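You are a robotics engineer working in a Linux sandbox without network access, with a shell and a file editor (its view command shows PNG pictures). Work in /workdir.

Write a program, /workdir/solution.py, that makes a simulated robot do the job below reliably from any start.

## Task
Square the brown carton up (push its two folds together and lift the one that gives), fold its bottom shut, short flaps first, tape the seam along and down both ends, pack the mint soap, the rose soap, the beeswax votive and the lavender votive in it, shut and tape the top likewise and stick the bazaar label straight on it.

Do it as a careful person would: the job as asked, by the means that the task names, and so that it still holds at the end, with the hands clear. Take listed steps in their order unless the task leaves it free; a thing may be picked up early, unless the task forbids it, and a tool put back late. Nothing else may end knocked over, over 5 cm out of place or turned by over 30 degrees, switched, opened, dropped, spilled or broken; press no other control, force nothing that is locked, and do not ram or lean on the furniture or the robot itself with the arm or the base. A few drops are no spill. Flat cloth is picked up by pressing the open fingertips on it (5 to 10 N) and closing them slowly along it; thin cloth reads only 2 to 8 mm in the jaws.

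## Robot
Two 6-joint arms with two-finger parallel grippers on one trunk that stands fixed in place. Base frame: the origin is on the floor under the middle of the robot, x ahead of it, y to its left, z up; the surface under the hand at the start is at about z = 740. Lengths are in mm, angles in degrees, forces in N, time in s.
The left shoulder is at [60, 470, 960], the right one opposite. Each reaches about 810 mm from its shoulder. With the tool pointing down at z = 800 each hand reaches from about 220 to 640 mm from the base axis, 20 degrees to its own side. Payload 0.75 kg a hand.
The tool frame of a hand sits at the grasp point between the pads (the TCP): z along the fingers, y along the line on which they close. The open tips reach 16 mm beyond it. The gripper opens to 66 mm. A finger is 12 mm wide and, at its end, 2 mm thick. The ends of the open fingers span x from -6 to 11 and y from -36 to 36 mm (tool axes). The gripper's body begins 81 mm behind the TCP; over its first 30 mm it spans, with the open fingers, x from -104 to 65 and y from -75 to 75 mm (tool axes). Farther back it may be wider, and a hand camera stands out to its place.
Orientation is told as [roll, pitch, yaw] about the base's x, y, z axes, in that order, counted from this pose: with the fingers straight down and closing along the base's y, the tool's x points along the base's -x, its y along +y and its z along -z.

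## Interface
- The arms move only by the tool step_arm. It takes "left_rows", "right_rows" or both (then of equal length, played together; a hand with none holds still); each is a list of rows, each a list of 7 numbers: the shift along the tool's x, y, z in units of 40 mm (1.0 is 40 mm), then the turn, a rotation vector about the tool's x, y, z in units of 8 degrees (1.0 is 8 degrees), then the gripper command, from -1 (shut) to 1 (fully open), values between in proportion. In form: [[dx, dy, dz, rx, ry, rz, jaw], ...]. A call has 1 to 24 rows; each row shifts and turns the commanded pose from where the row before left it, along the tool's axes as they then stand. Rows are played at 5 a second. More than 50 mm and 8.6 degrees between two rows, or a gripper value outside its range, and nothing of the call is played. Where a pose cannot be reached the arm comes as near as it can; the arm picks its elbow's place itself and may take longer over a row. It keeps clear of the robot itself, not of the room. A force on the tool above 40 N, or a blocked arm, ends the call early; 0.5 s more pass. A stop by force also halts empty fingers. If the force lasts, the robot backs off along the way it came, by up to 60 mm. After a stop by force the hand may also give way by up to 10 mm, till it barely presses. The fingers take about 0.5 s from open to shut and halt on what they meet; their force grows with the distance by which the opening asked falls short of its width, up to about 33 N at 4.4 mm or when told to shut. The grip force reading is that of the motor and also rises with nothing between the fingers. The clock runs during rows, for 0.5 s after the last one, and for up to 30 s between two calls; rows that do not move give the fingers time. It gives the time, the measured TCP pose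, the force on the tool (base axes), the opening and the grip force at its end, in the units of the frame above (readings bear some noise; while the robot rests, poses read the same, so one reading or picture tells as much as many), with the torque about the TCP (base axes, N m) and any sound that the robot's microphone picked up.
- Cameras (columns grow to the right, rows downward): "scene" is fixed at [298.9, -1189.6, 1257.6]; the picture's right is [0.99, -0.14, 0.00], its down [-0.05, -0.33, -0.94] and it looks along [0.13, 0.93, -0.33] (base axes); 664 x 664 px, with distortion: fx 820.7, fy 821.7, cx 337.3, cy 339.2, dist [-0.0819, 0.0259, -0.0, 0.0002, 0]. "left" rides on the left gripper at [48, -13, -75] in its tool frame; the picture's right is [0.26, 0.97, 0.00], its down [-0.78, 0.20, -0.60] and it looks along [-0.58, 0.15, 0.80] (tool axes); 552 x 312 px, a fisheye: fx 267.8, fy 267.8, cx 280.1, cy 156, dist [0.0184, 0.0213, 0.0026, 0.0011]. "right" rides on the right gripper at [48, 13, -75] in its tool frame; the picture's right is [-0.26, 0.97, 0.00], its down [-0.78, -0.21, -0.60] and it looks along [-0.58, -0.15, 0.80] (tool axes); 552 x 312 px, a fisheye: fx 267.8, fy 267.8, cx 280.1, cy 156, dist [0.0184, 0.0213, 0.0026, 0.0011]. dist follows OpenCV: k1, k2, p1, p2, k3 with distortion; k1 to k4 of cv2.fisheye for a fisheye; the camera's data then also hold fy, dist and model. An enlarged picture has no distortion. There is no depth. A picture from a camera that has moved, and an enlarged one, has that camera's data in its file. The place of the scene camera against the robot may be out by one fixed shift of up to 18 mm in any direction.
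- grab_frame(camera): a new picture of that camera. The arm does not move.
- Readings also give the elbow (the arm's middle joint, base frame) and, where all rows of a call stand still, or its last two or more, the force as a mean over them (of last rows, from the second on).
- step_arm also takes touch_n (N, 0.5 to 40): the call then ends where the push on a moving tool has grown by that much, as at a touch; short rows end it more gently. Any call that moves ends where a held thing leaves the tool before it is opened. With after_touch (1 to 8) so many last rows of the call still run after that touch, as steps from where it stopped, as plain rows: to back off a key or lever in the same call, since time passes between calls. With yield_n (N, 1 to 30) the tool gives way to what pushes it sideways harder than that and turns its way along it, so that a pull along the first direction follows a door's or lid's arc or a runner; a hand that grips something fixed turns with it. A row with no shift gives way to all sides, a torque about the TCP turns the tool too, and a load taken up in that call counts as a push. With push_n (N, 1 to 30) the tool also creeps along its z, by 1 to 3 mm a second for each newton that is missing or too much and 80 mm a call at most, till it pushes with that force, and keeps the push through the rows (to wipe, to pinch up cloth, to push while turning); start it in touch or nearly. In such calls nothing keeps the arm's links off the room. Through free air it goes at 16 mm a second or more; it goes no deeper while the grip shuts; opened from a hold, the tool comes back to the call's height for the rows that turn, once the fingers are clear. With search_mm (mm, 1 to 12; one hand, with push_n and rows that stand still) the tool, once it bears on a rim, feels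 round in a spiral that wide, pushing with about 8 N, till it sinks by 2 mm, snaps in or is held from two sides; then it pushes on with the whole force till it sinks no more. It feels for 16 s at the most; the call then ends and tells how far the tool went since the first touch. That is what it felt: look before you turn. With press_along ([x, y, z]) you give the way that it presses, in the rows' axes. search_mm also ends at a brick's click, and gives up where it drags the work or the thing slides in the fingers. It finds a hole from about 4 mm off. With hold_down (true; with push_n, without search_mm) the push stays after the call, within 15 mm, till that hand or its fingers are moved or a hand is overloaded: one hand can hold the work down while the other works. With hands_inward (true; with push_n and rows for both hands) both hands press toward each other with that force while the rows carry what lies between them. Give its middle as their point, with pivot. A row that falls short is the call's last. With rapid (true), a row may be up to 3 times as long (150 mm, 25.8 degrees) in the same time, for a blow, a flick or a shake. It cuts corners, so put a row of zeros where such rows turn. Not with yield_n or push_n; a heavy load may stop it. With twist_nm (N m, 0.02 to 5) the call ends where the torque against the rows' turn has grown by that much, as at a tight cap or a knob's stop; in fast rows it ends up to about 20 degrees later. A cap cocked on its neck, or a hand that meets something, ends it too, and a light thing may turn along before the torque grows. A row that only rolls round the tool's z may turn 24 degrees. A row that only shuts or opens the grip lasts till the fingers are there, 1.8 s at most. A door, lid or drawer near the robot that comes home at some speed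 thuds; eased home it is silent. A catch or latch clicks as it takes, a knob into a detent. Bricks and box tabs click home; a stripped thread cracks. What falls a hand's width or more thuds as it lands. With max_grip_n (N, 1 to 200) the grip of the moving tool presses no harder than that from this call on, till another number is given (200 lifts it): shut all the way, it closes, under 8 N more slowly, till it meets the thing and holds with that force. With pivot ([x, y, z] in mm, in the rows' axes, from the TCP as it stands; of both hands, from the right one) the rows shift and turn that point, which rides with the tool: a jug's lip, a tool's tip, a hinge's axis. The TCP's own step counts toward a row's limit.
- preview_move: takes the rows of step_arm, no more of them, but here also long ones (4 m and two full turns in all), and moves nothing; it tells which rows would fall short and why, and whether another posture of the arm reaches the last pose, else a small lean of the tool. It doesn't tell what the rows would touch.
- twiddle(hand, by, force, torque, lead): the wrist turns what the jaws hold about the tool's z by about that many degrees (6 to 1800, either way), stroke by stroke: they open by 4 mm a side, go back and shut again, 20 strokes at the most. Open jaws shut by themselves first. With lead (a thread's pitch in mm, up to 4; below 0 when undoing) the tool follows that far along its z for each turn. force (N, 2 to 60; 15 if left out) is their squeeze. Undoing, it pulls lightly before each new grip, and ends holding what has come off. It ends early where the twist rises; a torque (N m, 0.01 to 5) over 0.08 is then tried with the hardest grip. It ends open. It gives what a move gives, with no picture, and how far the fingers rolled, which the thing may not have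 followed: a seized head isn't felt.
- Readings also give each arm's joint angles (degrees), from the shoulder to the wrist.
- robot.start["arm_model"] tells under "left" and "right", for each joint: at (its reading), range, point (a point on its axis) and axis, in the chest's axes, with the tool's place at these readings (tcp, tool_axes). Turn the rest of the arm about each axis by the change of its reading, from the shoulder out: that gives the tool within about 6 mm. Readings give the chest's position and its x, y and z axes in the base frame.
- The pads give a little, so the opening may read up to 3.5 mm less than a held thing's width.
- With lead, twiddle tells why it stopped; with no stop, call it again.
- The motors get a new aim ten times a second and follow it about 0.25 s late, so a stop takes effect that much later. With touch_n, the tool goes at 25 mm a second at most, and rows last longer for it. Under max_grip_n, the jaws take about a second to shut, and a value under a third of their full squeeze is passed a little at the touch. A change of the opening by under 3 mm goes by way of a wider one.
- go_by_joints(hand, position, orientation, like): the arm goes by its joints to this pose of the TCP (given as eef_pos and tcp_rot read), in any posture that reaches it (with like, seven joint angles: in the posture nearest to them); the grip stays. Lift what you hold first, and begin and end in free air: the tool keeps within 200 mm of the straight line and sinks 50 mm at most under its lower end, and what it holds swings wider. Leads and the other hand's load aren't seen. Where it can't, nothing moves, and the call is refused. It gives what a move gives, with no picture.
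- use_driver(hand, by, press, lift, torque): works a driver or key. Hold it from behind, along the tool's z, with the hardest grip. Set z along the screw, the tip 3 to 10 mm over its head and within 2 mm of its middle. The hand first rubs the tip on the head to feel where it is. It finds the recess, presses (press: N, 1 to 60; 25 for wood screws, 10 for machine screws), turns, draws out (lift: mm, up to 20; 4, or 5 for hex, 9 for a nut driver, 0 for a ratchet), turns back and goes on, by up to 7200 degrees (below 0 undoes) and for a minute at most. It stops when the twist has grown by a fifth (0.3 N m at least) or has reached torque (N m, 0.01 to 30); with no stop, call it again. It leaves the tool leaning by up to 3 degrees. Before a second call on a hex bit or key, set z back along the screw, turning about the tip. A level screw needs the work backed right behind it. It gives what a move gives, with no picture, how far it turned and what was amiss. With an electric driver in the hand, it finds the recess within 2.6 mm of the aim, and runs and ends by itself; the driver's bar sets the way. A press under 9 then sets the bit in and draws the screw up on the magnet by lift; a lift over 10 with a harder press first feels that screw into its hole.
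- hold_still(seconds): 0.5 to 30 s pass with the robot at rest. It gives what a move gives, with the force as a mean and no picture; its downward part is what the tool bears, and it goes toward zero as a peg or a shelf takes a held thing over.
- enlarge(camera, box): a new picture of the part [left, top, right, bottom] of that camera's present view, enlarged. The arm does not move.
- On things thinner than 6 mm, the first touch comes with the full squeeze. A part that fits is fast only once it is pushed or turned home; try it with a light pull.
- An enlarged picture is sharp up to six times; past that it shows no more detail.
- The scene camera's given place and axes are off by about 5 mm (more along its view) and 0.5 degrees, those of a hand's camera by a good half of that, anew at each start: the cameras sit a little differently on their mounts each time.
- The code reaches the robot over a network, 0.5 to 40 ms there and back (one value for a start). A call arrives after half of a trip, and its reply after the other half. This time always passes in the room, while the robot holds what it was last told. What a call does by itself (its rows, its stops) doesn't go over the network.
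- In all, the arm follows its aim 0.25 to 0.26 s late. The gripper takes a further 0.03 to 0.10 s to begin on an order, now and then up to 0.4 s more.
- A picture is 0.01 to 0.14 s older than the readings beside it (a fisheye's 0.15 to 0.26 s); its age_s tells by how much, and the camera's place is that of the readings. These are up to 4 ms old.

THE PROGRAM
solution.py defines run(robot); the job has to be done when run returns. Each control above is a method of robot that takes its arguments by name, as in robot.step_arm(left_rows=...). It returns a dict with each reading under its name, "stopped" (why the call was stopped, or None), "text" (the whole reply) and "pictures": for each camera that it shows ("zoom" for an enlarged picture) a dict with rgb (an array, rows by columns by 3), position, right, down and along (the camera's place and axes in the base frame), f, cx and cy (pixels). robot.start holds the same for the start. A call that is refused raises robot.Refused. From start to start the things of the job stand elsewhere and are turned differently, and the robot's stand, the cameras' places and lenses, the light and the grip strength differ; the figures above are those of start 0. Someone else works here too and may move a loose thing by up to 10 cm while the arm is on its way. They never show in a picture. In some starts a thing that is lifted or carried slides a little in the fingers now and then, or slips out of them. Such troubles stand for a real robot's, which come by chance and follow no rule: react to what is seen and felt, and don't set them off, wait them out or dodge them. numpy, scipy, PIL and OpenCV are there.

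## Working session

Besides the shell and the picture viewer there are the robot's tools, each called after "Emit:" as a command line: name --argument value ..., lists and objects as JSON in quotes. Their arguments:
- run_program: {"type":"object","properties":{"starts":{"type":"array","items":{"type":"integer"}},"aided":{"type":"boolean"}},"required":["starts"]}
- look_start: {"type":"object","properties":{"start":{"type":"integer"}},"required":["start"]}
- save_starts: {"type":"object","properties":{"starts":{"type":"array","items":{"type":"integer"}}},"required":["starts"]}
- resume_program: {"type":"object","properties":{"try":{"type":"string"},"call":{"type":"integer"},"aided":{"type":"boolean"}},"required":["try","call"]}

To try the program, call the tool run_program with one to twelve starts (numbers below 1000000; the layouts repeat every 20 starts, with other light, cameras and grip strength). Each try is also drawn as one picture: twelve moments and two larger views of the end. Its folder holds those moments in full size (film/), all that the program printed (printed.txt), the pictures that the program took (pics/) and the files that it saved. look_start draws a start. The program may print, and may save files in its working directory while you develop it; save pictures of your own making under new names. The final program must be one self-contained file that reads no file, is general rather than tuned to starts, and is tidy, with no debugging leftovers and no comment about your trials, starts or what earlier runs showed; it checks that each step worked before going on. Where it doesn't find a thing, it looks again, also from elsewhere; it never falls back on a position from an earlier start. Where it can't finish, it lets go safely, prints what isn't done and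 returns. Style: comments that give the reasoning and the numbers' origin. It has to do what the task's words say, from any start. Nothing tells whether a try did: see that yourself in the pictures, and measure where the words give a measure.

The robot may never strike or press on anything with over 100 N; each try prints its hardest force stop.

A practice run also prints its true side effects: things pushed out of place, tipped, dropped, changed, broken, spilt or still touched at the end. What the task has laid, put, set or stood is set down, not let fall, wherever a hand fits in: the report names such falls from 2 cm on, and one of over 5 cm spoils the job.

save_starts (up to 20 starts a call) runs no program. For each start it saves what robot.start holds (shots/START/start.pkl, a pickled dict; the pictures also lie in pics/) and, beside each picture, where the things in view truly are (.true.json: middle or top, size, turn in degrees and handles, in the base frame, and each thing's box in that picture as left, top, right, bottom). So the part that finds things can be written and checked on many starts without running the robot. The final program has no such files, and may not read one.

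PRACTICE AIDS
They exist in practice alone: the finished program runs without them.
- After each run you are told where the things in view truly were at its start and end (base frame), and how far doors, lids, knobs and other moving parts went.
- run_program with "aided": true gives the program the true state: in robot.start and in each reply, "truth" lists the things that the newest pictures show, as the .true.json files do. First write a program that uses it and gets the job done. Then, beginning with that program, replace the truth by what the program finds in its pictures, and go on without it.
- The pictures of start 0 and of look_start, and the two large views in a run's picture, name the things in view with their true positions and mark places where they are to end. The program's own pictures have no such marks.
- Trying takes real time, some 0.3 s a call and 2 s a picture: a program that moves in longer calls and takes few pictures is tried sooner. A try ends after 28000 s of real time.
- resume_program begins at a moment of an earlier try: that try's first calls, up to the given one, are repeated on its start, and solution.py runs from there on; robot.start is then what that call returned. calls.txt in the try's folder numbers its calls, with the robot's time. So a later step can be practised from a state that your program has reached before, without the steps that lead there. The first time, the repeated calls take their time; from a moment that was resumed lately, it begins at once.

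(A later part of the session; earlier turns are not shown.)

Emit:
run_program --starts '[69,70,72,77,79,66,81,82,84,93,88,95]' --aided true

```text
start 69: the program ran to its end; ended at 2002 s after 1059 calls; force stops 0; side effects: none; picture: runs/094_start69/film.png
truly, at the start (base frame, mm): brown carton middle [346.0, -242.0, 742.0], turned -87.0 degrees; mint soap middle [367.0, 30.0, 753.0], turned -105.0 degrees; brown carton inside top [302.0, -244.0, 818.0], turned -87.0 degrees; rose soap middle [467.0, 64.0, 753.0], turned 93.0 degrees; beeswax votive middle [345.0, 120.0, 758.0], turned -22.0 degrees; lavender votive middle [355.0, -53.0, 758.0], turned 12.0 degrees; bazaar label middle [586.0, -47.0, 815.0], turned -85.0 degrees; brown carton back top flap middle [442.0, -388.0, 751.0], turned to 0.0 degrees (shut 90.0, open 0.0); brown carton front top flap middle [435.0, -238.0, 742.0], turned to 0.0 degrees (shut 90.0, open 0.0); brown carton left top flap middle [430.0, -203.0, 748.0], turned to 0.0 degrees (shut 90.0, open 0.0); brown carton back wall middle [353.0, -392.0, 751.0], turned to 178.0 degrees (shut 90.0, open 0.0); brown carton left wall middle [345.0, -207.0, 748.0], turned to 2.0 degrees (shut 90.0, open 0.0); brown carton back bottom flap middle [264.0, -396.0, 751.0], turned to 0.0 degrees (shut 90.0, open 0.0); brown carton front bottom flap middle [258.0, -246.0, 742.0], turned to 0.0 degrees (shut 90.0, open 0.0); brown carton left bottom flap middle [260.0, -211.0, 748.0], turned to 0.0 degrees (shut 90.0, open 0.0); red tape gun middle [447.0, -605.0, 769.0], turned 25.0 degrees
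truly, at the end (base frame, mm): brown carton middle [454.0, -144.0, 792.0], turned -48.0 degrees; mint soap middle [402.0, -162.0, 759.0], turned 158.0 degrees; rose soap middle [390.0, 55.0, 753.0], turned 150.0 degrees; bazaar label middle [416.0, -177.0, 845.0], turned -138.0 degrees; brown carton back top flap middle [372.0, -226.0, 843.0], turned to 90.2 degrees (shut 90.0, open 0.0); brown carton right top flap middle [447.0, -254.0, 839.0], turned to 90.0 degrees (shut 90.0, open 0.0); brown carton back wall middle [344.0, -251.0, 792.0], turned to 92.5 degrees (shut 90.0, open 0.0); brown carton right wall middle [473.0, -281.0, 792.0], turned to 87.5 degrees (shut 90.0, open 0.0); red tape gun middle [458.0, -606.0, 769.0], turned 24.0 degrees; brown carton front top flap middle [426.0, -170.0, 843.0], turned to 90.3 degrees (shut 90.0, open 0.0); brown carton left top flap middle [351.0, -142.0, 839.0], turned to 90.0 degrees (shut 90.0, open 0.0); brown carton back bottom flap middle [372.0, -226.0, 742.0], turned to 90.0 degrees (shut 90.0, open 0.0); brown carton left wall middle [324.0, -115.0, 792.0], turned to 87.5 degrees (shut 90.0, open 0.0); brown carton front bottom flap middle [426.0, -170.0, 742.0], turned to 90.0 degrees (shut 90.0, open 0.0); brown carton left bottom flap middle [351.0, -142.0, 745.0], turned to 89.7 degrees (shut 90.0, open 0.0)
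truly, parts that move: brown carton back top flap turns from 90 (shut) to 0 (open) degrees: 0 at the start, -54.2 to 90.4 on the way, 90.2 at the end; brown carton front top flap turns from 90 (shut) to 0 (open) degrees: 0 at the start, -22.4 to 90.3 on the way, 90.3 at the end; brown carton left top flap turns from 90 (shut) to 0 (open) degrees: 0 at the start, -0.1 to 166.9 on the way, 90 at the end; brown carton back wall turns from 90 (shut) to 0 (open) degrees: 178 at the start, 64.5 to 178 on the way, 92.5 at the end; brown carton left wall turns from 90 (shut) to 0 (open) degrees: 2 at the start, 2 to 115.5 on the way, 87.5 at the end; brown carton back bottom flap turns from 90 (shut) to 0 (open) degrees: 0 at the start, -12.8 to 90.4 on the way, 90 at the end; brown carton front bottom flap turns from 90 (shut) to 0 (open) degrees: 0 at the start, -1.5 to 90.4 on the way, 90 at the end; brown carton left bottom flap turns from 90 (shut) to 0 (open) degrees: 0 at the start, -0.1 to 169.8 on the way, 89.7 at the end
solution.py:532: RuntimeWarning: invalid value encountered in divide
  sums = [cv2.filter2D(a, -1, np.float32(stencil / stencil.sum()), borderType=cv2.BORDER_CONSTANT)

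start 70: the program ran to its end; ended at 1702 s after 918 calls; force stops 1, the hardest at 40 N; side effects: none; picture: runs/094_start70/film.png
truly, at the start (base frame, mm): brown carton middle [439.0, -146.0, 742.0], turned -93.0 degrees; mint soap middle [297.0, 37.0, 753.0], turned 89.0 degrees; brown carton inside top [395.0, -144.0, 818.0], turned -93.0 degrees; rose soap middle [410.0, 147.0, 753.0], turned 34.0 degrees; beeswax votive middle [550.0, 10.0, 758.0], turned 175.0 degrees; lavender votive middle [460.0, 52.0, 758.0], turned 46.0 degrees; bazaar label middle [566.0, 125.0, 815.0], turned -90.0 degrees; brown carton front bottom flap middle [351.0, -141.0, 742.0], turned to 0.0 degrees (shut 90.0, open 0.0); brown carton left bottom flap middle [356.0, -107.0, 748.0], turned to 0.0 degrees (shut 90.0, open 0.0); brown carton back bottom flap middle [343.0, -291.0, 751.0], turned to 0.0 degrees (shut 90.0, open 0.0); brown carton left wall middle [441.0, -111.0, 748.0], turned to 2.0 degrees (shut 90.0, open 0.0); brown carton back wall middle [431.0, -296.0, 751.0], turned to 178.0 degrees (shut 90.0, open 0.0); brown carton right bottom flap middle [345.0, -326.0, 744.0], turned to -0.0 degrees (shut 90.0, open 0.0); brown carton left top flap middle [526.0, -116.0, 748.0], turned to 0.0 degrees (shut 90.0, open 0.0); brown carton front top flap middle [528.0, -151.0, 742.0], turned to 0.0 degrees (shut 90.0, open 0.0); brown carton back top flap middle [520.0, -301.0, 751.0], turned to 0.0 degrees (shut 90.0, open 0.0)
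truly, at the end (base frame, mm): brown carton middle [446.0, -144.0, 792.0], turned -47.0 degrees; bazaar label middle [411.0, -179.0, 845.0], turned -137.0 degrees; brown carton back top flap middle [366.0, -228.0, 843.0], turned to 90.2 degrees (shut 90.0, open 0.0); brown carton right top flap middle [441.0, -254.0, 839.0], turned to 90.3 degrees (shut 90.0, open 0.0); brown carton back wall middle [338.0, -254.0, 792.0], turned to 92.6 degrees (shut 90.0, open 0.0); brown carton right wall middle [468.0, -281.0, 792.0], turned to 87.4 degrees (shut 90.0, open 0.0); brown carton front top flap middle [418.0, -170.0, 843.0], turned to 90.3 degrees (shut 90.0, open 0.0); brown carton left top flap middle [343.0, -144.0, 838.0], turned to 91.6 degrees (shut 90.0, open 0.0); brown carton back bottom flap middle [366.0, -228.0, 742.0], turned to 90.0 degrees (shut 90.0, open 0.0); brown carton right bottom flap middle [441.0, -254.0, 745.0], turned to 89.7 degrees (shut 90.0, open 0.0); red tape gun middle [571.0, -485.0, 769.0], turned 21.0 degrees; brown carton left wall middle [316.0, -117.0, 792.0], turned to 87.4 degrees (shut 90.0, open 0.0); brown carton front bottom flap middle [418.0, -170.0, 742.0], turned to 90.0 degrees (shut 90.0, open 0.0); brown carton left bottom flap middle [343.0, -144.0, 745.0], turned to 89.7 degrees (shut 90.0, open 0.0); label feeder middle [592.0, 125.0, 777.0], turned -90.0 degrees
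truly, parts that move: brown carton front bottom flap turns from 90 (shut) to 0 (open) degrees: 0 at the start, -1.5 to 90.4 on the way, 90 at the end; brown carton left bottom flap turns from 90 (shut) to 0 (open) degrees: 0 at the start, 0 to 163.6 on the way, 89.7 at the end; brown carton back bottom flap turns from 90 (shut) to 0 (open) degrees: 0 at the start, -2.2 to 90.5 on the way, 90 at the end; brown carton left wall turns from 90 (shut) to 0 (open) degrees: 2 at the start, 2 to 116.4 on the way, 87.4 at the end; brown carton back wall turns from 90 (shut) to 0 (open) degrees: 178 at the start, 63.6 to 178 on the way, 92.6 at the end; brown carton right bottom flap turns from 90 (shut) to 0 (open) degrees: -0 at the start, -0 to 172 on the way, 89.7 at the end; brown carton left top flap turns from 90 (shut) to 0 (open) degrees: 0 at the start, 0 to 172 on the way, 91.6 at the end; brown carton front top flap turns from 90 (shut) to 0 (open) degrees: 0 at the start, -38.8 to 90.4 on the way, 90.3 at the end

start 72: the program ran to its end; ended at 1846 s after 999 calls; force stops 0; side effects: none; picture: runs/094_start72/film.png
truly, at the start (base frame, mm): brown carton middle [460.0, -100.0, 742.0], turned -90.0 degrees; mint soap middle [523.0, 79.0, 753.0], turned 117.0 degrees; brown carton inside top [415.0, -100.0, 818.0], turned -90.0 degrees; rose soap middle [494.0, 236.0, 753.0], turned -41.0 degrees; beeswax votive middle [345.0, 150.0, 758.0], turned 126.0 degrees; lavender votive middle [619.0, 51.0, 758.0], turned 103.0 degrees; bazaar label middle [625.0, 170.0, 815.0], turned -90.0 degrees; brown carton left bottom flap middle [375.0, -65.0, 748.0], turned to 0.0 degrees (shut 90.0, open 0.0); brown carton front bottom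 flap middle [371.0, -100.0, 742.0], turned to 0.0 degrees (shut 90.0, open 0.0); brown carton back bottom flap middle [371.0, -250.0, 751.0], turned to 0.0 degrees (shut 90.0, open 0.0); brown carton left wall middle [460.0, -65.0, 748.0], turned to 2.0 degrees (shut 90.0, open 0.0); brown carton right bottom flap middle [375.0, -285.0, 744.0], turned to -0.0 degrees (shut 90.0, open 0.0); brown carton back wall middle [460.0, -250.0, 751.0], turned to 178.0 degrees (shut 90.0, open 0.0); brown carton left top flap middle [545.0, -65.0, 748.0], turned to 0.0 degrees (shut 90.0, open 0.0); brown carton right wall middle [460.0, -285.0, 744.0], turned to 2.0 degrees (shut 90.0, open 0.0); brown carton front top flap middle [549.0, -100.0, 742.0], turned to 0.0 degrees (shut 90.0, open 0.0)
truly, at the end (base frame, mm): brown carton middle [465.0, -142.0, 792.0], turned -47.0 degrees; bazaar label middle [431.0, -177.0, 845.0], turned -137.0 degrees; brown carton back top flap middle [386.0, -226.0, 843.0], turned to 90.2 degrees (shut 90.0, open 0.0); brown carton right top flap middle [461.0, -252.0, 839.0], turned to 90.0 degrees (shut 90.0, open 0.0); brown carton back wall middle [358.0, -252.0, 792.0], turned to 92.6 degrees (shut 90.0, open 0.0); brown carton right wall middle [488.0, -279.0, 792.0], turned to 87.4 degrees (shut 90.0, open 0.0); red tape gun middle [517.0, -501.0, 769.0], turned 10.0 degrees; brown carton front top flap middle [437.0, -169.0, 843.0], turned to 90.3 degrees (shut 90.0, open 0.0); brown carton left top flap middle [362.0, -143.0, 839.0], turned to 90.0 degrees (shut 90.0, open 0.0); brown carton back bottom flap middle [386.0, -226.0, 742.0], turned to 90.0 degrees (shut 90.0, open 0.0); brown carton left wall middle [335.0, -116.0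, 792.0], turned to 87.4 degrees (shut 90.0, open 0.0)
truly, parts that move: brown carton left bottom flap turns from 90 (shut) to 0 (open) degrees: 0 at the start, 0 to 167.1 on the way, 89.7 at the end; brown carton front bottom flap turns from 90 (shut) to 0 (open) degrees: 0 at the start, -1.6 to 90.3 on the way, 90 at the end; brown carton back bottom flap turns from 90 (shut) to 0 (open) degrees: 0 at the start, -2.4 to 90.3 on the way, 90 at the end; brown carton left wall turns from 90 (shut) to 0 (open) degrees: 2 at the start, 2 to 118.4 on the way, 87.4 at the end; brown carton right bottom flap turns from 90 (shut) to 0 (open) degrees: -0 at the start, -0 to 166.9 on the way, 89.7 at the end; brown carton back wall turns from 90 (shut) to 0 (open) degrees: 178 at the start, 61.6 to 178 on the way, 92.6 at the end; brown carton left top flap turns from 90 (shut) to 0 (open) degrees: 0 at the start, 0 to 166.9 on the way, 90 at the end; brown carton right wall turns from 90 (shut) to 0 (open) degrees: 2 at the start, 2 to 118.4 on the way, 87.4 at the end

start 77: the program ran to its end; ended at 1805 s after 963 calls; force stops 0; side effects: none; picture: runs/094_start77/film.png
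truly, at the start (base frame, mm): brown carton middle [391.0, -79.0, 742.0], turned -80.0 degrees; mint soap middle [576.0, 30.0, 753.0], turned 157.0 degrees; brown carton inside top [347.0, -87.0, 818.0], turned -80.0 degrees; rose soap middle [450.0, 274.0, 753.0], turned -162.0 degrees; beeswax votive middle [380.0, 184.0, 758.0], turned 60.0 degrees; lavender votive middle [396.0, 111.0, 758.0], turned -87.0 degrees; bazaar label middle [593.0, 203.0, 815.0], turned -71.0 degrees; brown carton left bottom flap middle [301.0, -59.0, 748.0], turned to 0.0 degrees (shut 90.0, open 0.0); brown carton front bottom flap middle [304.0, -94.0, 742.0], turned to 0.0 degrees (shut 90.0, open 0.0); label feeder middle [618.0, 212.0, 777.0], turned -71.0 degrees; brown carton left wall middle [385.0, -44.0, 748.0], turned to 2.0 degrees (shut 90.0, open 0.0); brown carton left top flap middle [469.0, -30.0, 748.0], turned to 0.0 degrees (shut 90.0, open 0.0); brown carton back bottom flap middle [329.0, -242.0, 751.0], turned to 0.0 degrees (shut 90.0, open 0.0); brown carton back wall middle [416.0, -227.0, 751.0], turned to 178.0 degrees (shut 90.0, open 0.0); brown carton front top flap middle [479.0, -64.0, 742.0], turned to 0.0 degrees (shut 90.0, open 0.0); brown carton right bottom flap middle [339.0, -276.0, 744.0], turned to -0.0 degrees (shut 90.0, open 0.0)
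truly, at the end (base frame, mm): brown carton middle [456.0, -139.0, 792.0], turned -47.0 degrees; bazaar label middle [424.0, -172.0, 845.0], turned -137.0 degrees; brown carton back top flap middle [376.0, -222.0, 843.0], turned to 90.1 degrees (shut 90.0, open 0.0); brown carton right top flap middle [451.0, -248.0, 839.0], turned to 90.0 degrees (shut 90.0, open 0.0); brown carton back wall middle [348.0, -248.0, 792.0], turned to 92.6 degrees (shut 90.0, open 0.0); brown carton right wall middle [478.0, -275.0, 792.0], turned to 87.4 degrees (shut 90.0, open 0.0); brown carton front top flap middle [428.0, -165.0, 843.0], turned to 90.3 degrees (shut 90.0, open 0.0); brown carton left top flap middle [353.0, -138.0, 839.0], turned to 90.0 degrees (shut 90.0, open 0.0); brown carton back bottom flap middle [376.0, -222.0, 742.0], turned to 90.0 degrees (shut 90.0, open 0.0); red tape gun middle [565.0, -410.0, 769.0], turned 16.0 degrees; brown carton left wall middle [326.0, -112.0, 792.0], turned to 87.4 degrees (shut 90.0, open 0.0); label feeder middle [618.0, 212.0, 777.0], turned -71.0 degrees
truly, parts that move: brown carton left bottom flap turns from 90 (shut) to 0 (open) degrees: 0 at the start, 0 to 170.7 on the way, 89.7 at the end; brown carton front bottom flap turns from 90 (shut) to 0 (open) degrees: 0 at the start, -1.5 to 90.4 on the way, 90 at the end; brown carton left wall turns from 90 (shut) to 0 (open) degrees: 2 at the start, 2 to 116.9 on the way, 87.4 at the end; brown carton left top flap turns from 90 (shut) to 0 (open) degrees: 0 at the start, -0.1 to 170.7 on the way, 90 at the end; brown carton back bottom flap turns from 90 (shut) to 0 (open) degrees: 0 at the start, -12.6 to 90.5 on the way, 90 at the end; brown carton back wall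 turns from 90 (shut) to 0 (open) degrees: 178 at the start, 63.1 to 178 on the way, 92.6 at the end; brown carton front top flap turns from 90 (shut) to 0 (open) degrees: 0 at the start, -43.1 to 90.3 on the way, 90.3 at the end; brown carton right bottom flap turns from 90 (shut) to 0 (open) degrees: -0 at the start, -0 to 164.6 on the way, 89.7 at the end
solution.py:532: RuntimeWarning: invalid value encountered in divide
  sums = [cv2.filter2D(a, -1, np.float32(stencil / stencil.sum()), borderType=cv2.BORDER_CONSTANT)

start 79: the program ran to its end; ended at 1970 s after 1062 calls; force stops 0; side effects: none; picture: runs/094_start79/film.png
truly, at the start (base frame, mm): brown carton middle [520.0, -223.0, 742.0], turned -105.0 degrees; mint soap middle [351.0, -91.0, 753.0], turned 123.0 degrees; brown carton inside top [477.0, -212.0, 818.0], turned -105.0 degrees; rose soap middle [468.0, 143.0, 753.0], turned -95.0 degrees; beeswax votive middle [357.0, 82.0, 758.0], turned 157.0 degrees; lavender votive middle [434.0, 29.0, 758.0], turned 81.0 degrees; bazaar label middle [641.0, 73.0, 815.0], turned -92.0 degrees; brown carton left bottom flap middle [447.0, -167.0, 748.0], turned to 0.0 degrees (shut 90.0, open 0.0); brown carton front bottom flap middle [434.0, -200.0, 742.0], turned to 0.0 degrees (shut 90.0, open 0.0); brown carton back bottom flap middle [395.0, -345.0, 751.0], turned to 0.0 degrees (shut 90.0, open 0.0); brown carton left wall middle [529.0, -189.0, 748.0], turned to 2.0 degrees (shut 90.0, open 0.0); brown carton right bottom flap middle [390.0, -380.0, 744.0], turned to -0.0 degrees (shut 90.0, open 0.0); label feeder middle [667.0, 73.0, 777.0], turned -92.0 degrees; brown carton back wall middle [481.0, -368.0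, 751.0], turned to 178.0 degrees (shut 90.0, open 0.0); brown carton left top flap middle [611.0, -211.0, 748.0], turned to 0.0 degrees (shut 90.0, open 0.0); brown carton front top flap middle [606.0, -246.0, 742.0], turned to 0.0 degrees (shut 90.0, open 0.0)
truly, at the end (base frame, mm): brown carton middle [463.0, -141.0, 792.0], turned -46.0 degrees; bazaar label middle [427.0, -174.0, 845.0], turned -136.0 degrees; brown carton back top flap middle [384.0, -225.0, 843.0], turned to 90.1 degrees (shut 90.0, open 0.0); brown carton right top flap middle [460.0, -250.0, 839.0], turned to 90.0 degrees (shut 90.0, open 0.0); brown carton back wall middle [357.0, -251.0, 792.0], turned to 92.1 degrees (shut 90.0, open 0.0); brown carton right wall middle [488.0, -276.0, 792.0], turned to 87.9 degrees (shut 90.0, open 0.0); brown carton front top flap middle [436.0, -167.0, 843.0], turned to 90.3 degrees (shut 90.0, open 0.0); brown carton left top flap middle [360.0, -142.0, 839.0], turned to 90.0 degrees (shut 90.0, open 0.0); brown carton back bottom flap middle [384.0, -225.0, 742.0], turned to 90.0 degrees (shut 90.0, open 0.0); brown carton left wall middle [332.0, -116.0, 792.0], turned to 87.9 degrees (shut 90.0, open 0.0); red tape gun middle [586.0, -592.0, 769.0], turned 12.0 degrees; brown carton left bottom flap middle [360.0, -142.0, 745.0], turned to 89.7 degrees (shut 90.0, open 0.0); brown carton front bottom flap middle [436.0, -167.0, 742.0], turned to 90.0 degrees (shut 90.0, open 0.0)
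truly, parts that move: brown carton left bottom flap turns from 90 (shut) to 0 (open) degrees: 0 at the start, 0 to 165.6 on the way, 89.7 at the end; brown carton front bottom flap turns from 90 (shut) to 0 (open) degrees: 0 at the start, -1.5 to 90.4 on the way, 90 at the end; brown carton back bottom flap turns from 90 (shut) to 0 (open) degrees: 0 at the start, -2.7 to 90.3 on the way, 90 at the end; brown carton left wall turns from 90 (shut) to 0 (open) degrees: 2 at the start, 2 to 117.6 on the way, 87.9 at the end; brown carton right bottom flap turns from 90 (shut) to 0 (open) degrees: -0 at the start, -0 to 167 on the way, 89.7 at the end; brown carton back wall turns from 90 (shut) to 0 (open) degrees: 178 at the start, 62.4 to 178 on the way, 92.1 at the end; brown carton left top flap turns from 90 (shut) to 0 (open) degrees: 0 at the start, -0.2 to 166.3 on the way, 90 at the end; brown carton front top flap turns from 90 (shut) to 0 (open) degrees: 0 at the start, -58.9 to 90.3 on the way, 90.3 at the end

start 66: the program ran to its end; ended at 1696 s after 894 calls; force stops 0; side effects: none; picture: runs/094_start66/film.png
truly, at the start (base frame, mm): brown carton middle [460.0, -200.0, 742.0], turned -90.0 degrees; mint soap middle [486.0, -53.0, 753.0], turned -88.0 degrees; brown carton inside top [415.0, -200.0, 818.0], turned -90.0 degrees; rose soap middle [516.0, 127.0, 753.0], turned 97.0 degrees; beeswax votive middle [319.0, 124.0, 758.0], turned -166.0 degrees; lavender votive middle [343.0, -8.0, 758.0], turned 25.0 degrees; bazaar label middle [625.0, 70.0, 815.0], turned -90.0 degrees; brown carton front bottom flap middle [371.0, -200.0, 742.0], turned to 0.0 degrees (shut 90.0, open 0.0); brown carton left bottom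 flap middle [375.0, -165.0, 748.0], turned to 0.0 degrees (shut 90.0, open 0.0); brown carton back bottom flap middle [371.0, -350.0, 751.0], turned to 0.0 degrees (shut 90.0, open 0.0); brown carton left wall middle [460.0, -165.0, 748.0], turned to 2.0 degrees (shut 90.0, open 0.0); brown carton back wall middle [460.0, -350.0, 751.0], turned to 178.0 degrees (shut 90.0, open 0.0); brown carton left top flap middle [545.0, -165.0, 748.0], turned to 0.0 degrees (shut 90.0, open 0.0); brown carton front top flap middle [549.0, -200.0, 742.0], turned to 0.0 degrees (shut 90.0, open 0.0); brown carton back top flap middle [549.0, -350.0, 751.0], turned to 0.0 degrees (shut 90.0, open 0.0)
truly, at the end (base frame, mm): brown carton middle [454.0, -153.0, 792.0], turned -49.0 degrees; mint soap middle [403.0, -166.0, 759.0], turned -23.0 degrees; bazaar label middle [422.0, -186.0, 845.0], turned -138.0 degrees; brown carton back top flap middle [371.0, -234.0, 843.0], turned to 90.3 degrees (shut 90.0, open 0.0); brown carton right top flap middle [445.0, -263.0, 839.0], turned to 90.0 degrees (shut 90.0, open 0.0); brown carton back wall middle [342.0, -259.0, 792.0], turned to 92.6 degrees (shut 90.0, open 0.0); brown carton right wall middle [472.0, -290.0, 792.0], turned to 87.4 degrees (shut 90.0, open 0.0); brown carton front top flap middle [425.0, -178.0, 843.0], turned to 90.3 degrees (shut 90.0, open 0.0); brown carton left top flap middle [351.0, -149.0, 839.0], turned to 90.0 degrees (shut 90.0, open 0.0); red tape gun middle [516.0, -601.0, 769.0], turned 10.0 degrees; brown carton left wall middle [325.0, -122.0, 792.0], turned to 87.4 degrees (shut 90.0, open 0.0); brown carton front bottom flap middle [425.0, -178.0, 742.0], turned to 90.0 degrees (shut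 90.0, open 0.0)
truly, parts that move: brown carton front bottom flap turns from 90 (shut) to 0 (open) degrees: 0 at the start, -1.6 to 90.3 on the way, 90 at the end; brown carton left bottom flap turns from 90 (shut) to 0 (open) degrees: 0 at the start, 0 to 168.3 on the way, 89.7 at the end; brown carton back bottom flap turns from 90 (shut) to 0 (open) degrees: 0 at the start, -2.1 to 90.4 on the way, 90 at the end; brown carton left wall turns from 90 (shut) to 0 (open) degrees: 2 at the start, 2 to 117.2 on the way, 87.4 at the end; brown carton back wall turns from 90 (shut) to 0 (open) degrees: 178 at the start, 62.8 to 178 on the way, 92.6 at the end; brown carton left top flap turns from 90 (shut) to 0 (open) degrees: 0 at the start, 0 to 169 on the way, 90 at the end; brown carton front top flap turns from 90 (shut) to 0 (open) degrees: 0 at the start, -62.8 to 90.4 on the way, 90.3 at the end; brown carton back top flap turns from 90 (shut) to 0 (open) degrees: 0 at the start, -42.7 to 90.4 on the way, 90.3 at the end

start 81: the program ran to its end; ended at 1671 s after 916 calls; force stops 0; side effects: none; picture: runs/094_start81/film.png
truly, at the start (base frame, mm): mint soap middle [339.0, 46.0, 753.0], turned 58.0 degrees; brown carton inside top [337.0, -141.0, 818.0], turned -97.0 degrees; rose soap middle [600.0, -125.0, 753.0], turned 38.0 degrees; beeswax votive middle [461.0, 15.0, 758.0], turned 168.0 degrees; lavender votive middle [427.0, 91.0, 758.0], turned 20.0 degrees; bazaar label middle [571.0, 117.0, 815.0], turned -86.0 degrees; brown carton back top flap middle [451.0, -307.0, 751.0], turned to 0.0 degrees (shut 90.0, open 0.0); brown carton right top flap middle [443.0, -341.0, 744.0], turned to -0.0 degrees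 (shut 90.0, open 0.0); brown carton back wall middle [363.0, -296.0, 751.0], turned to 178.0 degrees (shut 90.0, open 0.0); brown carton right wall middle [358.0, -331.0, 744.0], turned to 2.0 degrees (shut 90.0, open 0.0); brown carton front top flap middle [469.0, -158.0, 742.0], turned to 0.0 degrees (shut 90.0, open 0.0); brown carton back bottom flap middle [274.0, -285.0, 751.0], turned to 0.0 degrees (shut 90.0, open 0.0); brown carton left top flap middle [470.0, -122.0, 748.0], turned to 0.0 degrees (shut 90.0, open 0.0); brown carton right bottom flap middle [274.0, -320.0, 744.0], turned to -0.0 degrees (shut 90.0, open 0.0); red tape gun middle [463.0, -498.0, 769.0], turned 14.0 degrees; brown carton left wall middle [385.0, -112.0, 748.0], turned to 2.0 degrees (shut 90.0, open 0.0)
truly, at the end (base frame, mm): brown carton middle [442.0, -131.0, 792.0], turned -47.0 degrees; bazaar label middle [411.0, -162.0, 845.0], turned -137.0 degrees; brown carton back top flap middle [363.0, -215.0, 843.0], turned to 90.2 degrees (shut 90.0, open 0.0); brown carton right top flap middle [438.0, -240.0, 839.0], turned to 90.3 degrees (shut 90.0, open 0.0); brown carton back wall middle [335.0, -241.0, 792.0], turned to 92.6 degrees (shut 90.0, open 0.0); red tape gun middle [473.0, -497.0, 769.0], turned 14.0 degrees; brown carton right wall middle [466.0, -267.0, 792.0], turned to 87.4 degrees (shut 90.0, open 0.0); brown carton front top flap middle [415.0, -157.0, 843.0], turned to 90.3 degrees (shut 90.0, open 0.0); brown carton left top flap middle [339.0, -131.0, 838.0], turned to 92.1 degrees (shut 90.0, open 0.0); brown carton right bottom flap middle [438.0, -240.0, 745.0], turned to 89.7 degrees (shut 90.0, open 0.0); brown carton back bottom flap middle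 [363.0, -215.0, 742.0], turned to 90.0 degrees (shut 90.0, open 0.0); brown carton left wall middle [312.0, -105.0, 792.0], turned to 87.4 degrees (shut 90.0, open 0.0); label feeder middle [597.0, 119.0, 777.0], turned -86.0 degrees
truly, parts that move: brown carton back top flap turns from 90 (shut) to 0 (open) degrees: 0 at the start, -40.1 to 90.4 on the way, 90.2 at the end; brown carton right top flap turns from 90 (shut) to 0 (open) degrees: -0 at the start, -0.6 to 172 on the way, 90.3 at the end; brown carton back wall turns from 90 (shut) to 0 (open) degrees: 178 at the start, 62.1 to 178 on the way, 92.6 at the end; brown carton right wall turns from 90 (shut) to 0 (open) degrees: 2 at the start, 2 to 117.9 on the way, 87.4 at the end; brown carton front top flap turns from 90 (shut) to 0 (open) degrees: 0 at the start, -67.7 to 90.4 on the way, 90.3 at the end; brown carton back bottom flap turns from 90 (shut) to 0 (open) degrees: 0 at the start, -14.1 to 90.3 on the way, 90 at the end; brown carton left top flap turns from 90 (shut) to 0 (open) degrees: 0 at the start, 0 to 172 on the way, 92.1 at the end; brown carton right bottom flap turns from 90 (shut) to 0 (open) degrees: -0 at the start, -0 to 167.9 on the way, 89.7 at the end

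start 82: the program ran to its end; ended at 2061 s after 1114 calls; force stops 0; side effects: none; picture: runs/094_start82/film.png
truly, at the start (base frame, mm): brown carton middle [487.0, -140.0, 742.0], turned -109.0 degrees; mint soap middle [350.0, 62.0, 753.0], turned 69.0 degrees; brown carton inside top [445.0, -126.0, 818.0], turned -109.0 degrees; rose soap middle [384.0, 198.0, 753.0], turned 153.0 degrees; beeswax votive middle [492.0, 93.0, 758.0], turned -67.0 degrees; lavender votive middle [605.0, 75.0, 758.0], turned 20.0 degrees; bazaar label middle [592.0, 201.0, 815.0], turned -86.0 degrees; brown carton front bottom flap middle [403.0, -112.0, 742.0], turned to 0.0 degrees (shut 90.0, open 0.0); brown carton left bottom flap middle [418.0, -80.0, 748.0], turned to 0.0 degrees (shut 90.0, open 0.0); brown carton back bottom flap middle [355.0, -254.0, 751.0], turned to 0.0 degrees (shut 90.0, open 0.0); brown carton right bottom flap middle [347.0, -288.0, 744.0], turned to -0.0 degrees (shut 90.0, open 0.0); brown carton left wall middle [498.0, -107.0, 748.0], turned to 2.0 degrees (shut 90.0, open 0.0); brown carton back wall middle [439.0, -282.0, 751.0], turned to 178.0 degrees (shut 90.0, open 0.0); label feeder middle [618.0, 203.0, 777.0], turned -86.0 degrees; brown carton left top flap middle [579.0, -134.0, 748.0], turned to 0.0 degrees (shut 90.0, open 0.0); brown carton front top flap middle [571.0, -169.0, 742.0], turned to 0.0 degrees (shut 90.0, open 0.0)
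truly, at the end (base frame, mm): brown carton middle [457.0, -147.0, 792.0], turned -48.0 degrees; mint soap middle [401.0, -166.0, 759.0], turned -22.0 degrees; lavender votive middle [647.0, 40.0, 758.0], turned 27.0 degrees; bazaar label middle [418.0, -177.0, 845.0], turned -137.0 degrees; brown carton back top flap middle [376.0, -230.0, 843.0], turned to 90.2 degrees (shut 90.0, open 0.0); brown carton right top flap middle [451.0, -257.0, 839.0], turned to 90.0 degrees (shut 90.0, open 0.0); brown carton back wall middle [347.0, -255.0, 792.0], turned to 92.5 degrees (shut 90.0, open 0.0); brown carton right wall middle [477.0, -284.0, 792.0], turned to 87.5 degrees (shut 90.0, open 0.0); brown carton front top flap middle [429.0, -173.0, 843.0], turned to 90.3 degrees (shut 90.0, open 0.0); brown carton left top flap middle [354.0, -146.0, 839.0], turned to 90.0 degrees (shut 90.0, open 0.0); brown carton back bottom flap middle [376.0, -230.0, 742.0], turned to 90.0 degrees (shut 90.0, open 0.0); brown carton left wall middle [327.0, -119.0, 792.0], turned to 87.5 degrees (shut 90.0, open 0.0); brown carton front bottom flap middle [429.0, -173.0, 742.0], turned to 90.0 degrees (shut 90.0, open 0.0); red tape gun middle [613.0, -491.0, 769.0], turned 5.0 degrees; label feeder middle [618.0, 203.0, 777.0], turned -86.0 degrees; brown carton left bottom flap middle [354.0, -146.0, 745.0], turned to 89.7 degrees (shut 90.0, open 0.0)
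truly, parts that move: brown carton front bottom flap turns from 90 (shut) to 0 (open) degrees: 0 at the start, -1.5 to 90.4 on the way, 90 at the end; brown carton left bottom flap turns from 90 (shut) to 0 (open) degrees: 0 at the start, 0 to 167.8 on the way, 89.7 at the end; brown carton back bottom flap turns from 90 (shut) to 0 (open) degrees: 0 at the start, -2.7 to 90.3 on the way, 90 at the end; brown carton right bottom flap turns from 90 (shut) to 0 (open) degrees: -0 at the start, -0 to 164.8 on the way, 89.7 at the end; brown carton left wall turns from 90 (shut) to 0 (open) degrees: 2 at the start, 2 to 118.3 on the way, 87.5 at the end; brown carton back wall turns from 90 (shut) to 0 (open) degrees: 178 at the start, 61.7 to 178 on the way, 92.5 at the end; brown carton left top flap turns from 90 (shut) to 0 (open) degrees: 0 at the start, -0.1 to 167.5 on the way, 90 at the end; brown carton front top flap turns from 90 (shut) to 0 (open) degrees: 0 at the start, -65.4 to 90.3 on the way, 90.3 at the end

start 84: the program ran to its end; ended at 2024 s after 1107 calls; force stops 0; side effects: none; picture: runs/094_start84/film.png
truly, at the start (base frame, mm): brown carton middle [424.0, -181.0, 742.0], turned -81.0 degrees; mint soap middle [400.0, 5.0, 753.0], turned -169.0 degrees; brown carton inside top [379.0, -188.0, 818.0], turned -81.0 degrees; rose soap middle [498.0, 144.0, 753.0], turned 17.0 degrees; beeswax votive middle [362.0, 176.0, 758.0], turned 75.0 degrees; lavender votive middle [588.0, -55.0, 758.0], turned 166.0 degrees; bazaar label middle [591.0, 126.0, 815.0], turned -84.0 degrees; brown carton left bottom flap middle [334.0, -159.0, 748.0], turned to 0.0 degrees (shut 90.0, open 0.0); brown carton front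 bottom flap middle [336.0, -194.0, 742.0], turned to 0.0 degrees (shut 90.0, open 0.0); brown carton left wall middle [418.0, -146.0, 748.0], turned to 2.0 degrees (shut 90.0, open 0.0); brown carton back bottom flap middle [358.0, -342.0, 751.0], turned to 0.0 degrees (shut 90.0, open 0.0); brown carton back wall middle [446.0, -329.0, 751.0], turned to 178.0 degrees (shut 90.0, open 0.0); brown carton left top flap middle [502.0, -134.0, 748.0], turned to 0.0 degrees (shut 90.0, open 0.0); brown carton front top flap middle [511.0, -168.0, 742.0], turned to 0.0 degrees (shut 90.0, open 0.0); brown carton right bottom flap middle [367.0, -377.0, 744.0], turned to -0.0 degrees (shut 90.0, open 0.0); brown carton right wall middle [451.0, -364.0, 744.0], turned to 2.0 degrees (shut 90.0, open 0.0)
truly, at the end (base frame, mm): brown carton middle [479.0, -153.0, 792.0], turned -48.0 degrees; bazaar label middle [443.0, -188.0, 845.0], turned -138.0 degrees; brown carton back top flap middle [398.0, -235.0, 843.0], turned to 90.2 degrees (shut 90.0, open 0.0); brown carton back wall middle [369.0, -260.0, 792.0], turned to 92.6 degrees (shut 90.0, open 0.0); brown carton right top flap middle [472.0, -263.0, 839.0], turned to 90.0 degrees (shut 90.0, open 0.0); brown carton right wall middle [499.0, -290.0, 792.0], turned to 87.4 degrees (shut 90.0, open 0.0); brown carton front top flap middle [451.0, -179.0, 843.0], turned to 90.3 degrees (shut 90.0, open 0.0); brown carton back bottom flap middle [398.0, -235.0, 742.0], turned to 90.0 degrees (shut 90.0, open 0.0); brown carton right bottom flap middle [472.0, -263.0, 745.0], turned to 89.7 degrees (shut 90.0, open 0.0); red tape gun middle [569.0, -495.0, 769.0], turned 11.0 degrees; brown carton left wall middle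 [350.0, -124.0, 792.0], turned to 87.4 degrees (shut 90.0, open 0.0); brown carton front bottom flap middle [451.0, -179.0, 742.0], turned to 90.0 degrees (shut 90.0, open 0.0)
truly, parts that move: brown carton left bottom flap turns from 90 (shut) to 0 (open) degrees: 0 at the start, 0 to 162.1 on the way, 89.7 at the end; brown carton front bottom flap turns from 90 (shut) to 0 (open) degrees: 0 at the start, -1.5 to 90.3 on the way, 90 at the end; brown carton left wall turns from 90 (shut) to 0 (open) degrees: 2 at the start, 2 to 119.3 on the way, 87.4 at the end; brown carton back bottom flap turns from 90 (shut) to 0 (open) degrees: 0 at the start, -1.9 to 90.3 on the way, 90 at the end; brown carton back wall turns from 90 (shut) to 0 (open) degrees: 178 at the start, 60.7 to 178 on the way, 92.6 at the end; brown carton left top flap turns from 90 (shut) to 0 (open) degrees: 0 at the start, 0 to 165.8 on the way, 90 at the end; brown carton front top flap turns from 90 (shut) to 0 (open) degrees: 0 at the start, -61.4 to 90.4 on the way, 90.3 at the end; brown carton right bottom flap turns from 90 (shut) to 0 (open) degrees: -0 at the start, -0 to 167.1 on the way, 89.7 at the end

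start 93: the program ran to its end; ended at 1962 s after 1068 calls; force stops 1, the hardest at 40 N; side effects: none; picture: runs/094_start93/film.png
truly, at the start (base frame, mm): brown carton middle [460.0, -50.0, 742.0], turned -90.0 degrees; mint soap middle [413.0, 246.0, 753.0], turned -174.0 degrees; brown carton inside top [415.0, -50.0, 818.0], turned -90.0 degrees; rose soap middle [516.0, 263.0, 753.0], turned -86.0 degrees; beeswax votive middle [401.0, 97.0, 758.0], turned 82.0 degrees; lavender votive middle [643.0, 102.0, 758.0], turned 173.0 degrees; bazaar label middle [625.0, 220.0, 815.0], turned -90.0 degrees; brown carton left bottom flap middle [375.0, -15.0, 748.0], turned to 0.0 degrees (shut 90.0, open 0.0); brown carton front bottom flap middle [371.0, -50.0, 742.0], turned to 0.0 degrees (shut 90.0, open 0.0); brown carton back bottom flap middle [371.0, -200.0, 751.0], turned to 0.0 degrees (shut 90.0, open 0.0); brown carton right bottom flap middle [375.0, -235.0, 744.0], turned to -0.0 degrees (shut 90.0, open 0.0); brown carton left wall middle [460.0, -15.0, 748.0], turned to 2.0 degrees (shut 90.0, open 0.0); brown carton back wall middle [460.0, -200.0, 751.0], turned to 178.0 degrees (shut 90.0, open 0.0); brown carton right wall middle [460.0, -235.0, 744.0], turned to 2.0 degrees (shut 90.0, open 0.0); label feeder middle [651.0, 220.0, 777.0], turned -90.0 degrees; brown carton left top flap middle [545.0, -15.0, 748.0], turned to 0.0 degrees (shut 90.0, open 0.0)
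truly, at the end (base frame, mm): brown carton middle [450.0, -138.0, 792.0], turned -45.0 degrees; bazaar label middle [411.0, -176.0, 845.0], turned -135.0 degrees; brown carton back top flap middle [373.0, -225.0, 843.0], turned to 90.1 degrees (shut 90.0, open 0.0); brown carton right top flap middle [449.0, -248.0, 839.0], turned to 90.2 degrees (shut 90.0, open 0.0); brown carton back wall middle [346.0, -252.0, 792.0], turned to 92.6 degrees (shut 90.0, open 0.0); brown carton right wall middle [477.0, -274.0, 792.0], turned to 87.4 degrees (shut 90.0, open 0.0); red tape gun middle [512.0, -448.0, 769.0], turned 10.0 degrees; brown carton front top flap middle [423.0, -166.0, 843.0], turned to 90.3 degrees (shut 90.0, open 0.0); brown carton left top flap middle [347.0, -142.0, 838.0], turned to 91.9 degrees (shut 90.0, open 0.0); brown carton back bottom flap middle [373.0, -225.0, 742.0], turned to 90.0 degrees (shut 90.0, open 0.0); brown carton left wall middle [318.0, -116.0, 792.0], turned to 87.4 degrees (shut 90.0, open 0.0)
truly, parts that move: brown carton left bottom flap turns from 90 (shut) to 0 (open) degrees: 0 at the start, 0 to 172 on the way, 89.7 at the end; brown carton front bottom flap turns from 90 (shut) to 0 (open) degrees: 0 at the start, -1.5 to 90.4 on the way, 90 at the end; brown carton back bottom flap turns from 90 (shut) to 0 (open) degrees: 0 at the start, -2.7 to 90.4 on the way, 90 at the end; brown carton right bottom flap turns from 90 (shut) to 0 (open) degrees: -0 at the start, -0 to 172 on the way, 89.7 at the end; brown carton left wall turns from 90 (shut) to 0 (open) degrees: 2 at the start, 2 to 121.2 on the way, 87.4 at the end; brown carton back wall turns from 90 (shut) to 0 (open) degrees: 178 at the start, 58.8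 to 178 on the way, 92.6 at the end; brown carton right wall turns from 90 (shut) to 0 (open) degrees: 2 at the start, 2 to 121.2 on the way, 87.4 at the end; brown carton left top flap turns from 90 (shut) to 0 (open) degrees: 0 at the start, 0 to 172 on the way, 91.9 at the end
solution.py:532: RuntimeWarning: invalid value encountered in divide
  sums = [cv2.filter2D(a, -1, np.float32(stencil / stencil.sum()), borderType=cv2.BORDER_CONSTANT)

start 88: the program ran to its end; ended at 1857 s after 1048 calls; force stops 0; side effects: none; picture: runs/094_start88/film.png
truly, at the start (base frame, mm): brown carton middle [454.0, -125.0, 742.0], turned -65.0 degrees; mint soap middle [392.0, 204.0, 753.0], turned 61.0 degrees; brown carton inside top [413.0, -144.0, 818.0], turned -65.0 degrees; rose soap middle [517.0, 201.0, 753.0], turned -69.0 degrees; beeswax votive middle [393.0, 113.0, 758.0], turned -170.0 degrees; lavender votive middle [483.0, 77.0, 758.0], turned 166.0 degrees; bazaar label middle [644.0, 117.0, 815.0], turned -76.0 degrees; brown carton left bottom flap middle [362.0, -130.0, 748.0], turned to 0.0 degrees (shut 90.0, open 0.0); brown carton front bottom flap middle [374.0, -163.0, 742.0], turned to 0.0 degrees (shut 90.0, open 0.0); brown carton left wall middle [439.0, -94.0, 748.0], turned to 2.0 degrees (shut 90.0, open 0.0); brown carton left top flap middle [516.0, -57.0, 748.0], turned to 0.0 degrees (shut 90.0, open 0.0); brown carton front top flap middle [534.0, -87.0, 742.0], turned to 0.0 degrees (shut 90.0, open 0.0); brown carton back bottom flap middle [438.0, -299.0, 751.0], turned to 0.0 degrees (shut 90.0, open 0.0); brown carton back wall middle [518.0, -261.0, 751.0], turned to 178.0 degrees (shut 90.0,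 open 0.0); brown carton right bottom flap middle [456.0, -329.0, 744.0], turned to -0.0 degrees (shut 90.0, open 0.0); brown carton right wall middle [533.0, -293.0, 744.0], turned to 2.0 degrees (shut 90.0, open 0.0)
truly, at the end (base frame, mm): brown carton middle [445.0, -149.0, 792.0], turned -48.0 degrees; bazaar label middle [412.0, -183.0, 845.0], turned -137.0 degrees; brown carton back top flap middle [364.0, -232.0, 843.0], turned to 90.1 degrees (shut 90.0, open 0.0); brown carton right top flap middle [438.0, -259.0, 839.0], turned to 90.2 degrees (shut 90.0, open 0.0); brown carton back wall middle [335.0, -258.0, 792.0], turned to 92.6 degrees (shut 90.0, open 0.0); brown carton right wall middle [465.0, -286.0, 792.0], turned to 87.4 degrees (shut 90.0, open 0.0); brown carton front top flap middle [416.0, -175.0, 843.0], turned to 90.3 degrees (shut 90.0, open 0.0); brown carton left top flap middle [342.0, -148.0, 838.0], turned to 92.4 degrees (shut 90.0, open 0.0); brown carton back bottom flap middle [364.0, -232.0, 742.0], turned to 90.0 degrees (shut 90.0, open 0.0); brown carton right bottom flap middle [438.0, -259.0, 745.0], turned to 89.7 degrees (shut 90.0, open 0.0); brown carton left wall middle [315.0, -121.0, 792.0], turned to 87.4 degrees (shut 90.0, open 0.0)
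truly, parts that move: brown carton left bottom flap turns from 90 (shut) to 0 (open) degrees: 0 at the start, 0 to 171 on the way, 89.7 at the end; brown carton front bottom flap turns from 90 (shut) to 0 (open) degrees: 0 at the start, -1.5 to 90.3 on the way, 90 at the end; brown carton left wall turns from 90 (shut) to 0 (open) degrees: 2 at the start, 2 to 119.1 on the way, 87.4 at the end; brown carton left top flap turns from 90 (shut) to 0 (open) degrees: 0 at the start, 0 to 169 on the way, 92.4 at the end; brown carton front top flap turns from 90 (shut) to 0 (open) degrees: 0 at the start, -34.6 to 90.4 on the way, 90.3 at the end; brown carton back bottom flap turns from 90 (shut) to 0 (open) degrees: 0 at the start, -3.2 to 90.4 on the way, 90 at the end; brown carton back wall turns from 90 (shut) to 0 (open) degrees: 178 at the start, 60.9 to 178 on the way, 92.6 at the end; brown carton right bottom flap turns from 90 (shut) to 0 (open) degrees: -0 at the start, -0 to 166.9 on the way, 89.7 at the end

start 95: the program ran to its end; ended at 1818 s after 986 calls; force stops 0; side effects: none; picture: runs/094_start95/film.png
truly, at the start (base frame, mm): brown carton middle [402.0, -270.0, 742.0], turned -34.0 degrees; mint soap middle [321.0, -82.0, 753.0], turned -178.0 degrees; brown carton inside top [377.0, -307.0, 818.0], turned -34.0 degrees; rose soap middle [332.0, 4.0, 753.0], turned -114.0 degrees; beeswax votive middle [333.0, 92.0, 758.0], turned 117.0 degrees; lavender votive middle [470.0, 17.0, 758.0], turned 130.0 degrees; bazaar label middle [600.0, -71.0, 815.0], turned -99.0 degrees; brown carton left bottom flap middle [326.0, -321.0, 748.0], turned to 0.0 degrees (shut 90.0, open 0.0); brown carton front bottom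 flap middle [353.0, -344.0, 742.0], turned to 0.0 degrees (shut 90.0, open 0.0); brown carton left wall middle [373.0, -250.0, 748.0], turned to 2.0 degrees (shut 90.0, open 0.0); brown carton back bottom flap middle [477.0, -427.0, 751.0], turned to 0.0 degrees (shut 90.0, open 0.0); brown carton back wall middle [527.0, -354.0, 751.0], turned to 178.0 degrees (shut 90.0, open 0.0); brown carton left top flap middle [421.0, -180.0, 748.0], turned to 0.0 degrees (shut 90.0, open 0.0); brown carton front top flap middle [452.0, -196.0, 742.0], turned to 0.0 degrees (shut 90.0, open 0.0); brown carton back top flap middle [576.0, -280.0, 751.0], turned to 0.0 degrees (shut 90.0, open 0.0); brown carton right top flap middle [603.0, -303.0, 744.0], turned to -0.0 degrees (shut 90.0, open 0.0)
truly, at the end (base frame, mm): brown carton middle [447.0, -143.0, 792.0], turned -46.0 degrees; mint soap middle [393.0, -163.0, 759.0], turned 161.0 degrees; bazaar label middle [413.0, -183.0, 845.0], turned -136.0 degrees; brown carton back top flap middle [369.0, -228.0, 843.0], turned to 90.2 degrees (shut 90.0, open 0.0); brown carton right top flap middle [445.0, -253.0, 838.0], turned to 91.8 degrees (shut 90.0, open 0.0); brown carton back wall middle [342.0, -255.0, 792.0], turned to 92.6 degrees (shut 90.0, open 0.0); brown carton right wall middle [472.0, -280.0, 792.0], turned to 87.4 degrees (shut 90.0, open 0.0); brown carton front top flap middle [420.0, -170.0, 843.0], turned to 90.3 degrees (shut 90.0, open 0.0); brown carton left top flap middle [344.0, -145.0, 839.0], turned to 90.0 degrees (shut 90.0, open 0.0); red tape gun middle [551.0, -577.0, 769.0], turned 6.0 degrees; brown carton left wall middle [316.0, -119.0, 792.0], turned to 87.4 degrees (shut 90.0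, open 0.0); brown carton front bottom flap middle [420.0, -170.0, 742.0], turned to 90.0 degrees (shut 90.0, open 0.0); brown carton left bottom flap middle [344.0, -145.0, 745.0], turned to 89.7 degrees (shut 90.0, open 0.0)
truly, parts that move: brown carton left bottom flap turns from 90 (shut) to 0 (open) degrees: 0 at the start, 0 to 169.4 on the way, 89.7 at the end; brown carton front bottom flap turns from 90 (shut) to 0 (open) degrees: 0 at the start, -1.5 to 90.4 on the way, 90 at the end; brown carton left wall turns from 90 (shut) to 0 (open) degrees: 2 at the start, 2 to 115.8 on the way, 87.4 at the end; brown carton back bottom flap turns from 90 (shut) to 0 (open) degrees: 0 at the start, -12.1 to 90.4 on the way, 90 at the end; brown carton back wall turns from 90 (shut) to 0 (open) degrees: 178 at the start, 64.2 to 178 on the way, 92.6 at the end; brown carton left top flap turns from 90 (shut) to 0 (open) degrees: 0 at the start, 0 to 167.1 on the way, 90 at the end; brown carton front top flap turns from 90 (shut) to 0 (open) degrees: 0 at the start, -25.1 to 90.4 on the way, 90.3 at the end; brown carton back top flap turns from 90 (shut) to 0 (open) degrees: 0 at the start, -49 to 90.4 on the way, 90.2 at the end
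solution.py:532: RuntimeWarning: invalid value encountered in divide
  sums = [cv2.filter2D(a, -1, np.float32(stencil / stencil.sum()), borderType=cv2.BORDER_CONSTANT)
```

```bash
cd /workdir; grep -i "trouble\|SKIP\|CAP\|STOP\|DROP\|DONE\|Error\|thud" runs/094_*/log.txt | grep -v "row 14" | sed 's/runs.094_start//;s/.log.txt//' | cut -c1-170; grep -c lay_strip runs/094_*/log.txt | sed 's/runs.094_start//;s/.log.txt//' | tr '\n' ' '
```

```text
66:[894] t=1696 DONE
69:[141] t=254 DROP rest beeswax votive {'centre': [452.0, 9.0, 758.0], 'yaw': 21.0, 'tilt': 180} [445.1  35.3   0. ]
69:    [170] set_upright ('DROP', ('beeswax votive', array([470. ,  12.8, 178.4])), False) 0
69:    [175] push_over ('DROP', ('beeswax votive', array([470. ,  12.8, 178.4])), None) 0
69:    [183] set_upright ('DROP', ('beeswax votive', array([470. ,  11.1, 175.3])), False) 0
69:    [188] push_over ('DROP', ('beeswax votive', array([470. ,  11.1, 175.3])), None) 0
69:    [196] set_upright ('DROP', ('beeswax votive', array([469.6,  11.1, 173.7])), False) 0
69:    [200] push_over ('DROP', ('beeswax votive', array([469.6,  11.1, 173.7])), None) 0
69:[206] t=411 DROP recovered beeswax votive {'centre': [509.0, 0.0, 758.0], 'yaw': 17.0, 'tilt': 180} [510.6   2.5 271.8]
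69:[688] SKIP pack the rose soap take
69:[1059] t=2002 DONE
70:  [67] STOP stopped in row 1 (right hand): the force on the tool passed its limit at 40 N (t
70:[918] t=1702 DONE
72:[999] t=1846 DONE
77:  [554] STOP stopped in row 3 (right hand): the held thing left the tool; the commanded pose 
77:[963] t=1805 DONE
79:[171] t=300 DROP rest beeswax votive {'centre': [331.0, 130.0, 763.0], 'yaw': 149.0, 'tilt': 87} [354.2 164.    0. ]
79:    [197] set_upright ('DROP', ('beeswax votive', array([345.5, 144.1, 238.8])), True) 0
79:[203] t=349 DROP recovered beeswax votive {'centre': [333.0, 127.0, 758.0], 'yaw': 146.0, 'tilt': 180} [332.9 120.4 273.4]
79:[1062] t=1970 DONE
81:[916] t=1671 DONE
82:[789] trouble in pack the lavender votive : no way is found to move the lavender votive
82:[805] trouble in pack the lavender votive : no way is found to move the lavender votive
82:[820] trouble in pack the lavender votive : no way is found to move the lavender votive
82:[820] SKIP pack the lavender votive no way is found to move the lavender votive
82:[1114] t=2061 DONE
84:[1107] t=2024 DONE
88:[147] t=263 DROP rest beeswax votive {'centre': [354.0, 66.0, 763.0], 'yaw': 150.0, 'tilt': 87} [371.9 106.8   0. ]
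88:    [175] set_upright ('DROP', ('beeswax votive', array([366.1,  87.9, 239.2])), True) 0
88:[181] t=313 DROP recovered beeswax votive {'centre': [355.0, 61.0, 758.0], 'yaw': 126.0, 'tilt': 180} [357.5  62.3 270.7]
88:[1048] t=1857 DONE
93:  [55] STOP stopped in row 3 (left hand): the force on the tool passed its limit at 40 N (th
93:  [539] STOP stopped in row 7 (right hand): the held thing left the tool; the commanded pose 
93:[539] trouble in pack the mint soap : the right hand was stopped: stopped in row 7 (right hand): the held thing left the tool; the commanded pose is now the measured o
93:[1068] t=1962 DONE
95:[986] t=1818 DONE
66:2 69:2 70:2 72:3 77:2 79:2 81:2 82:3 84:3 88:2 93:2 95:2 
```

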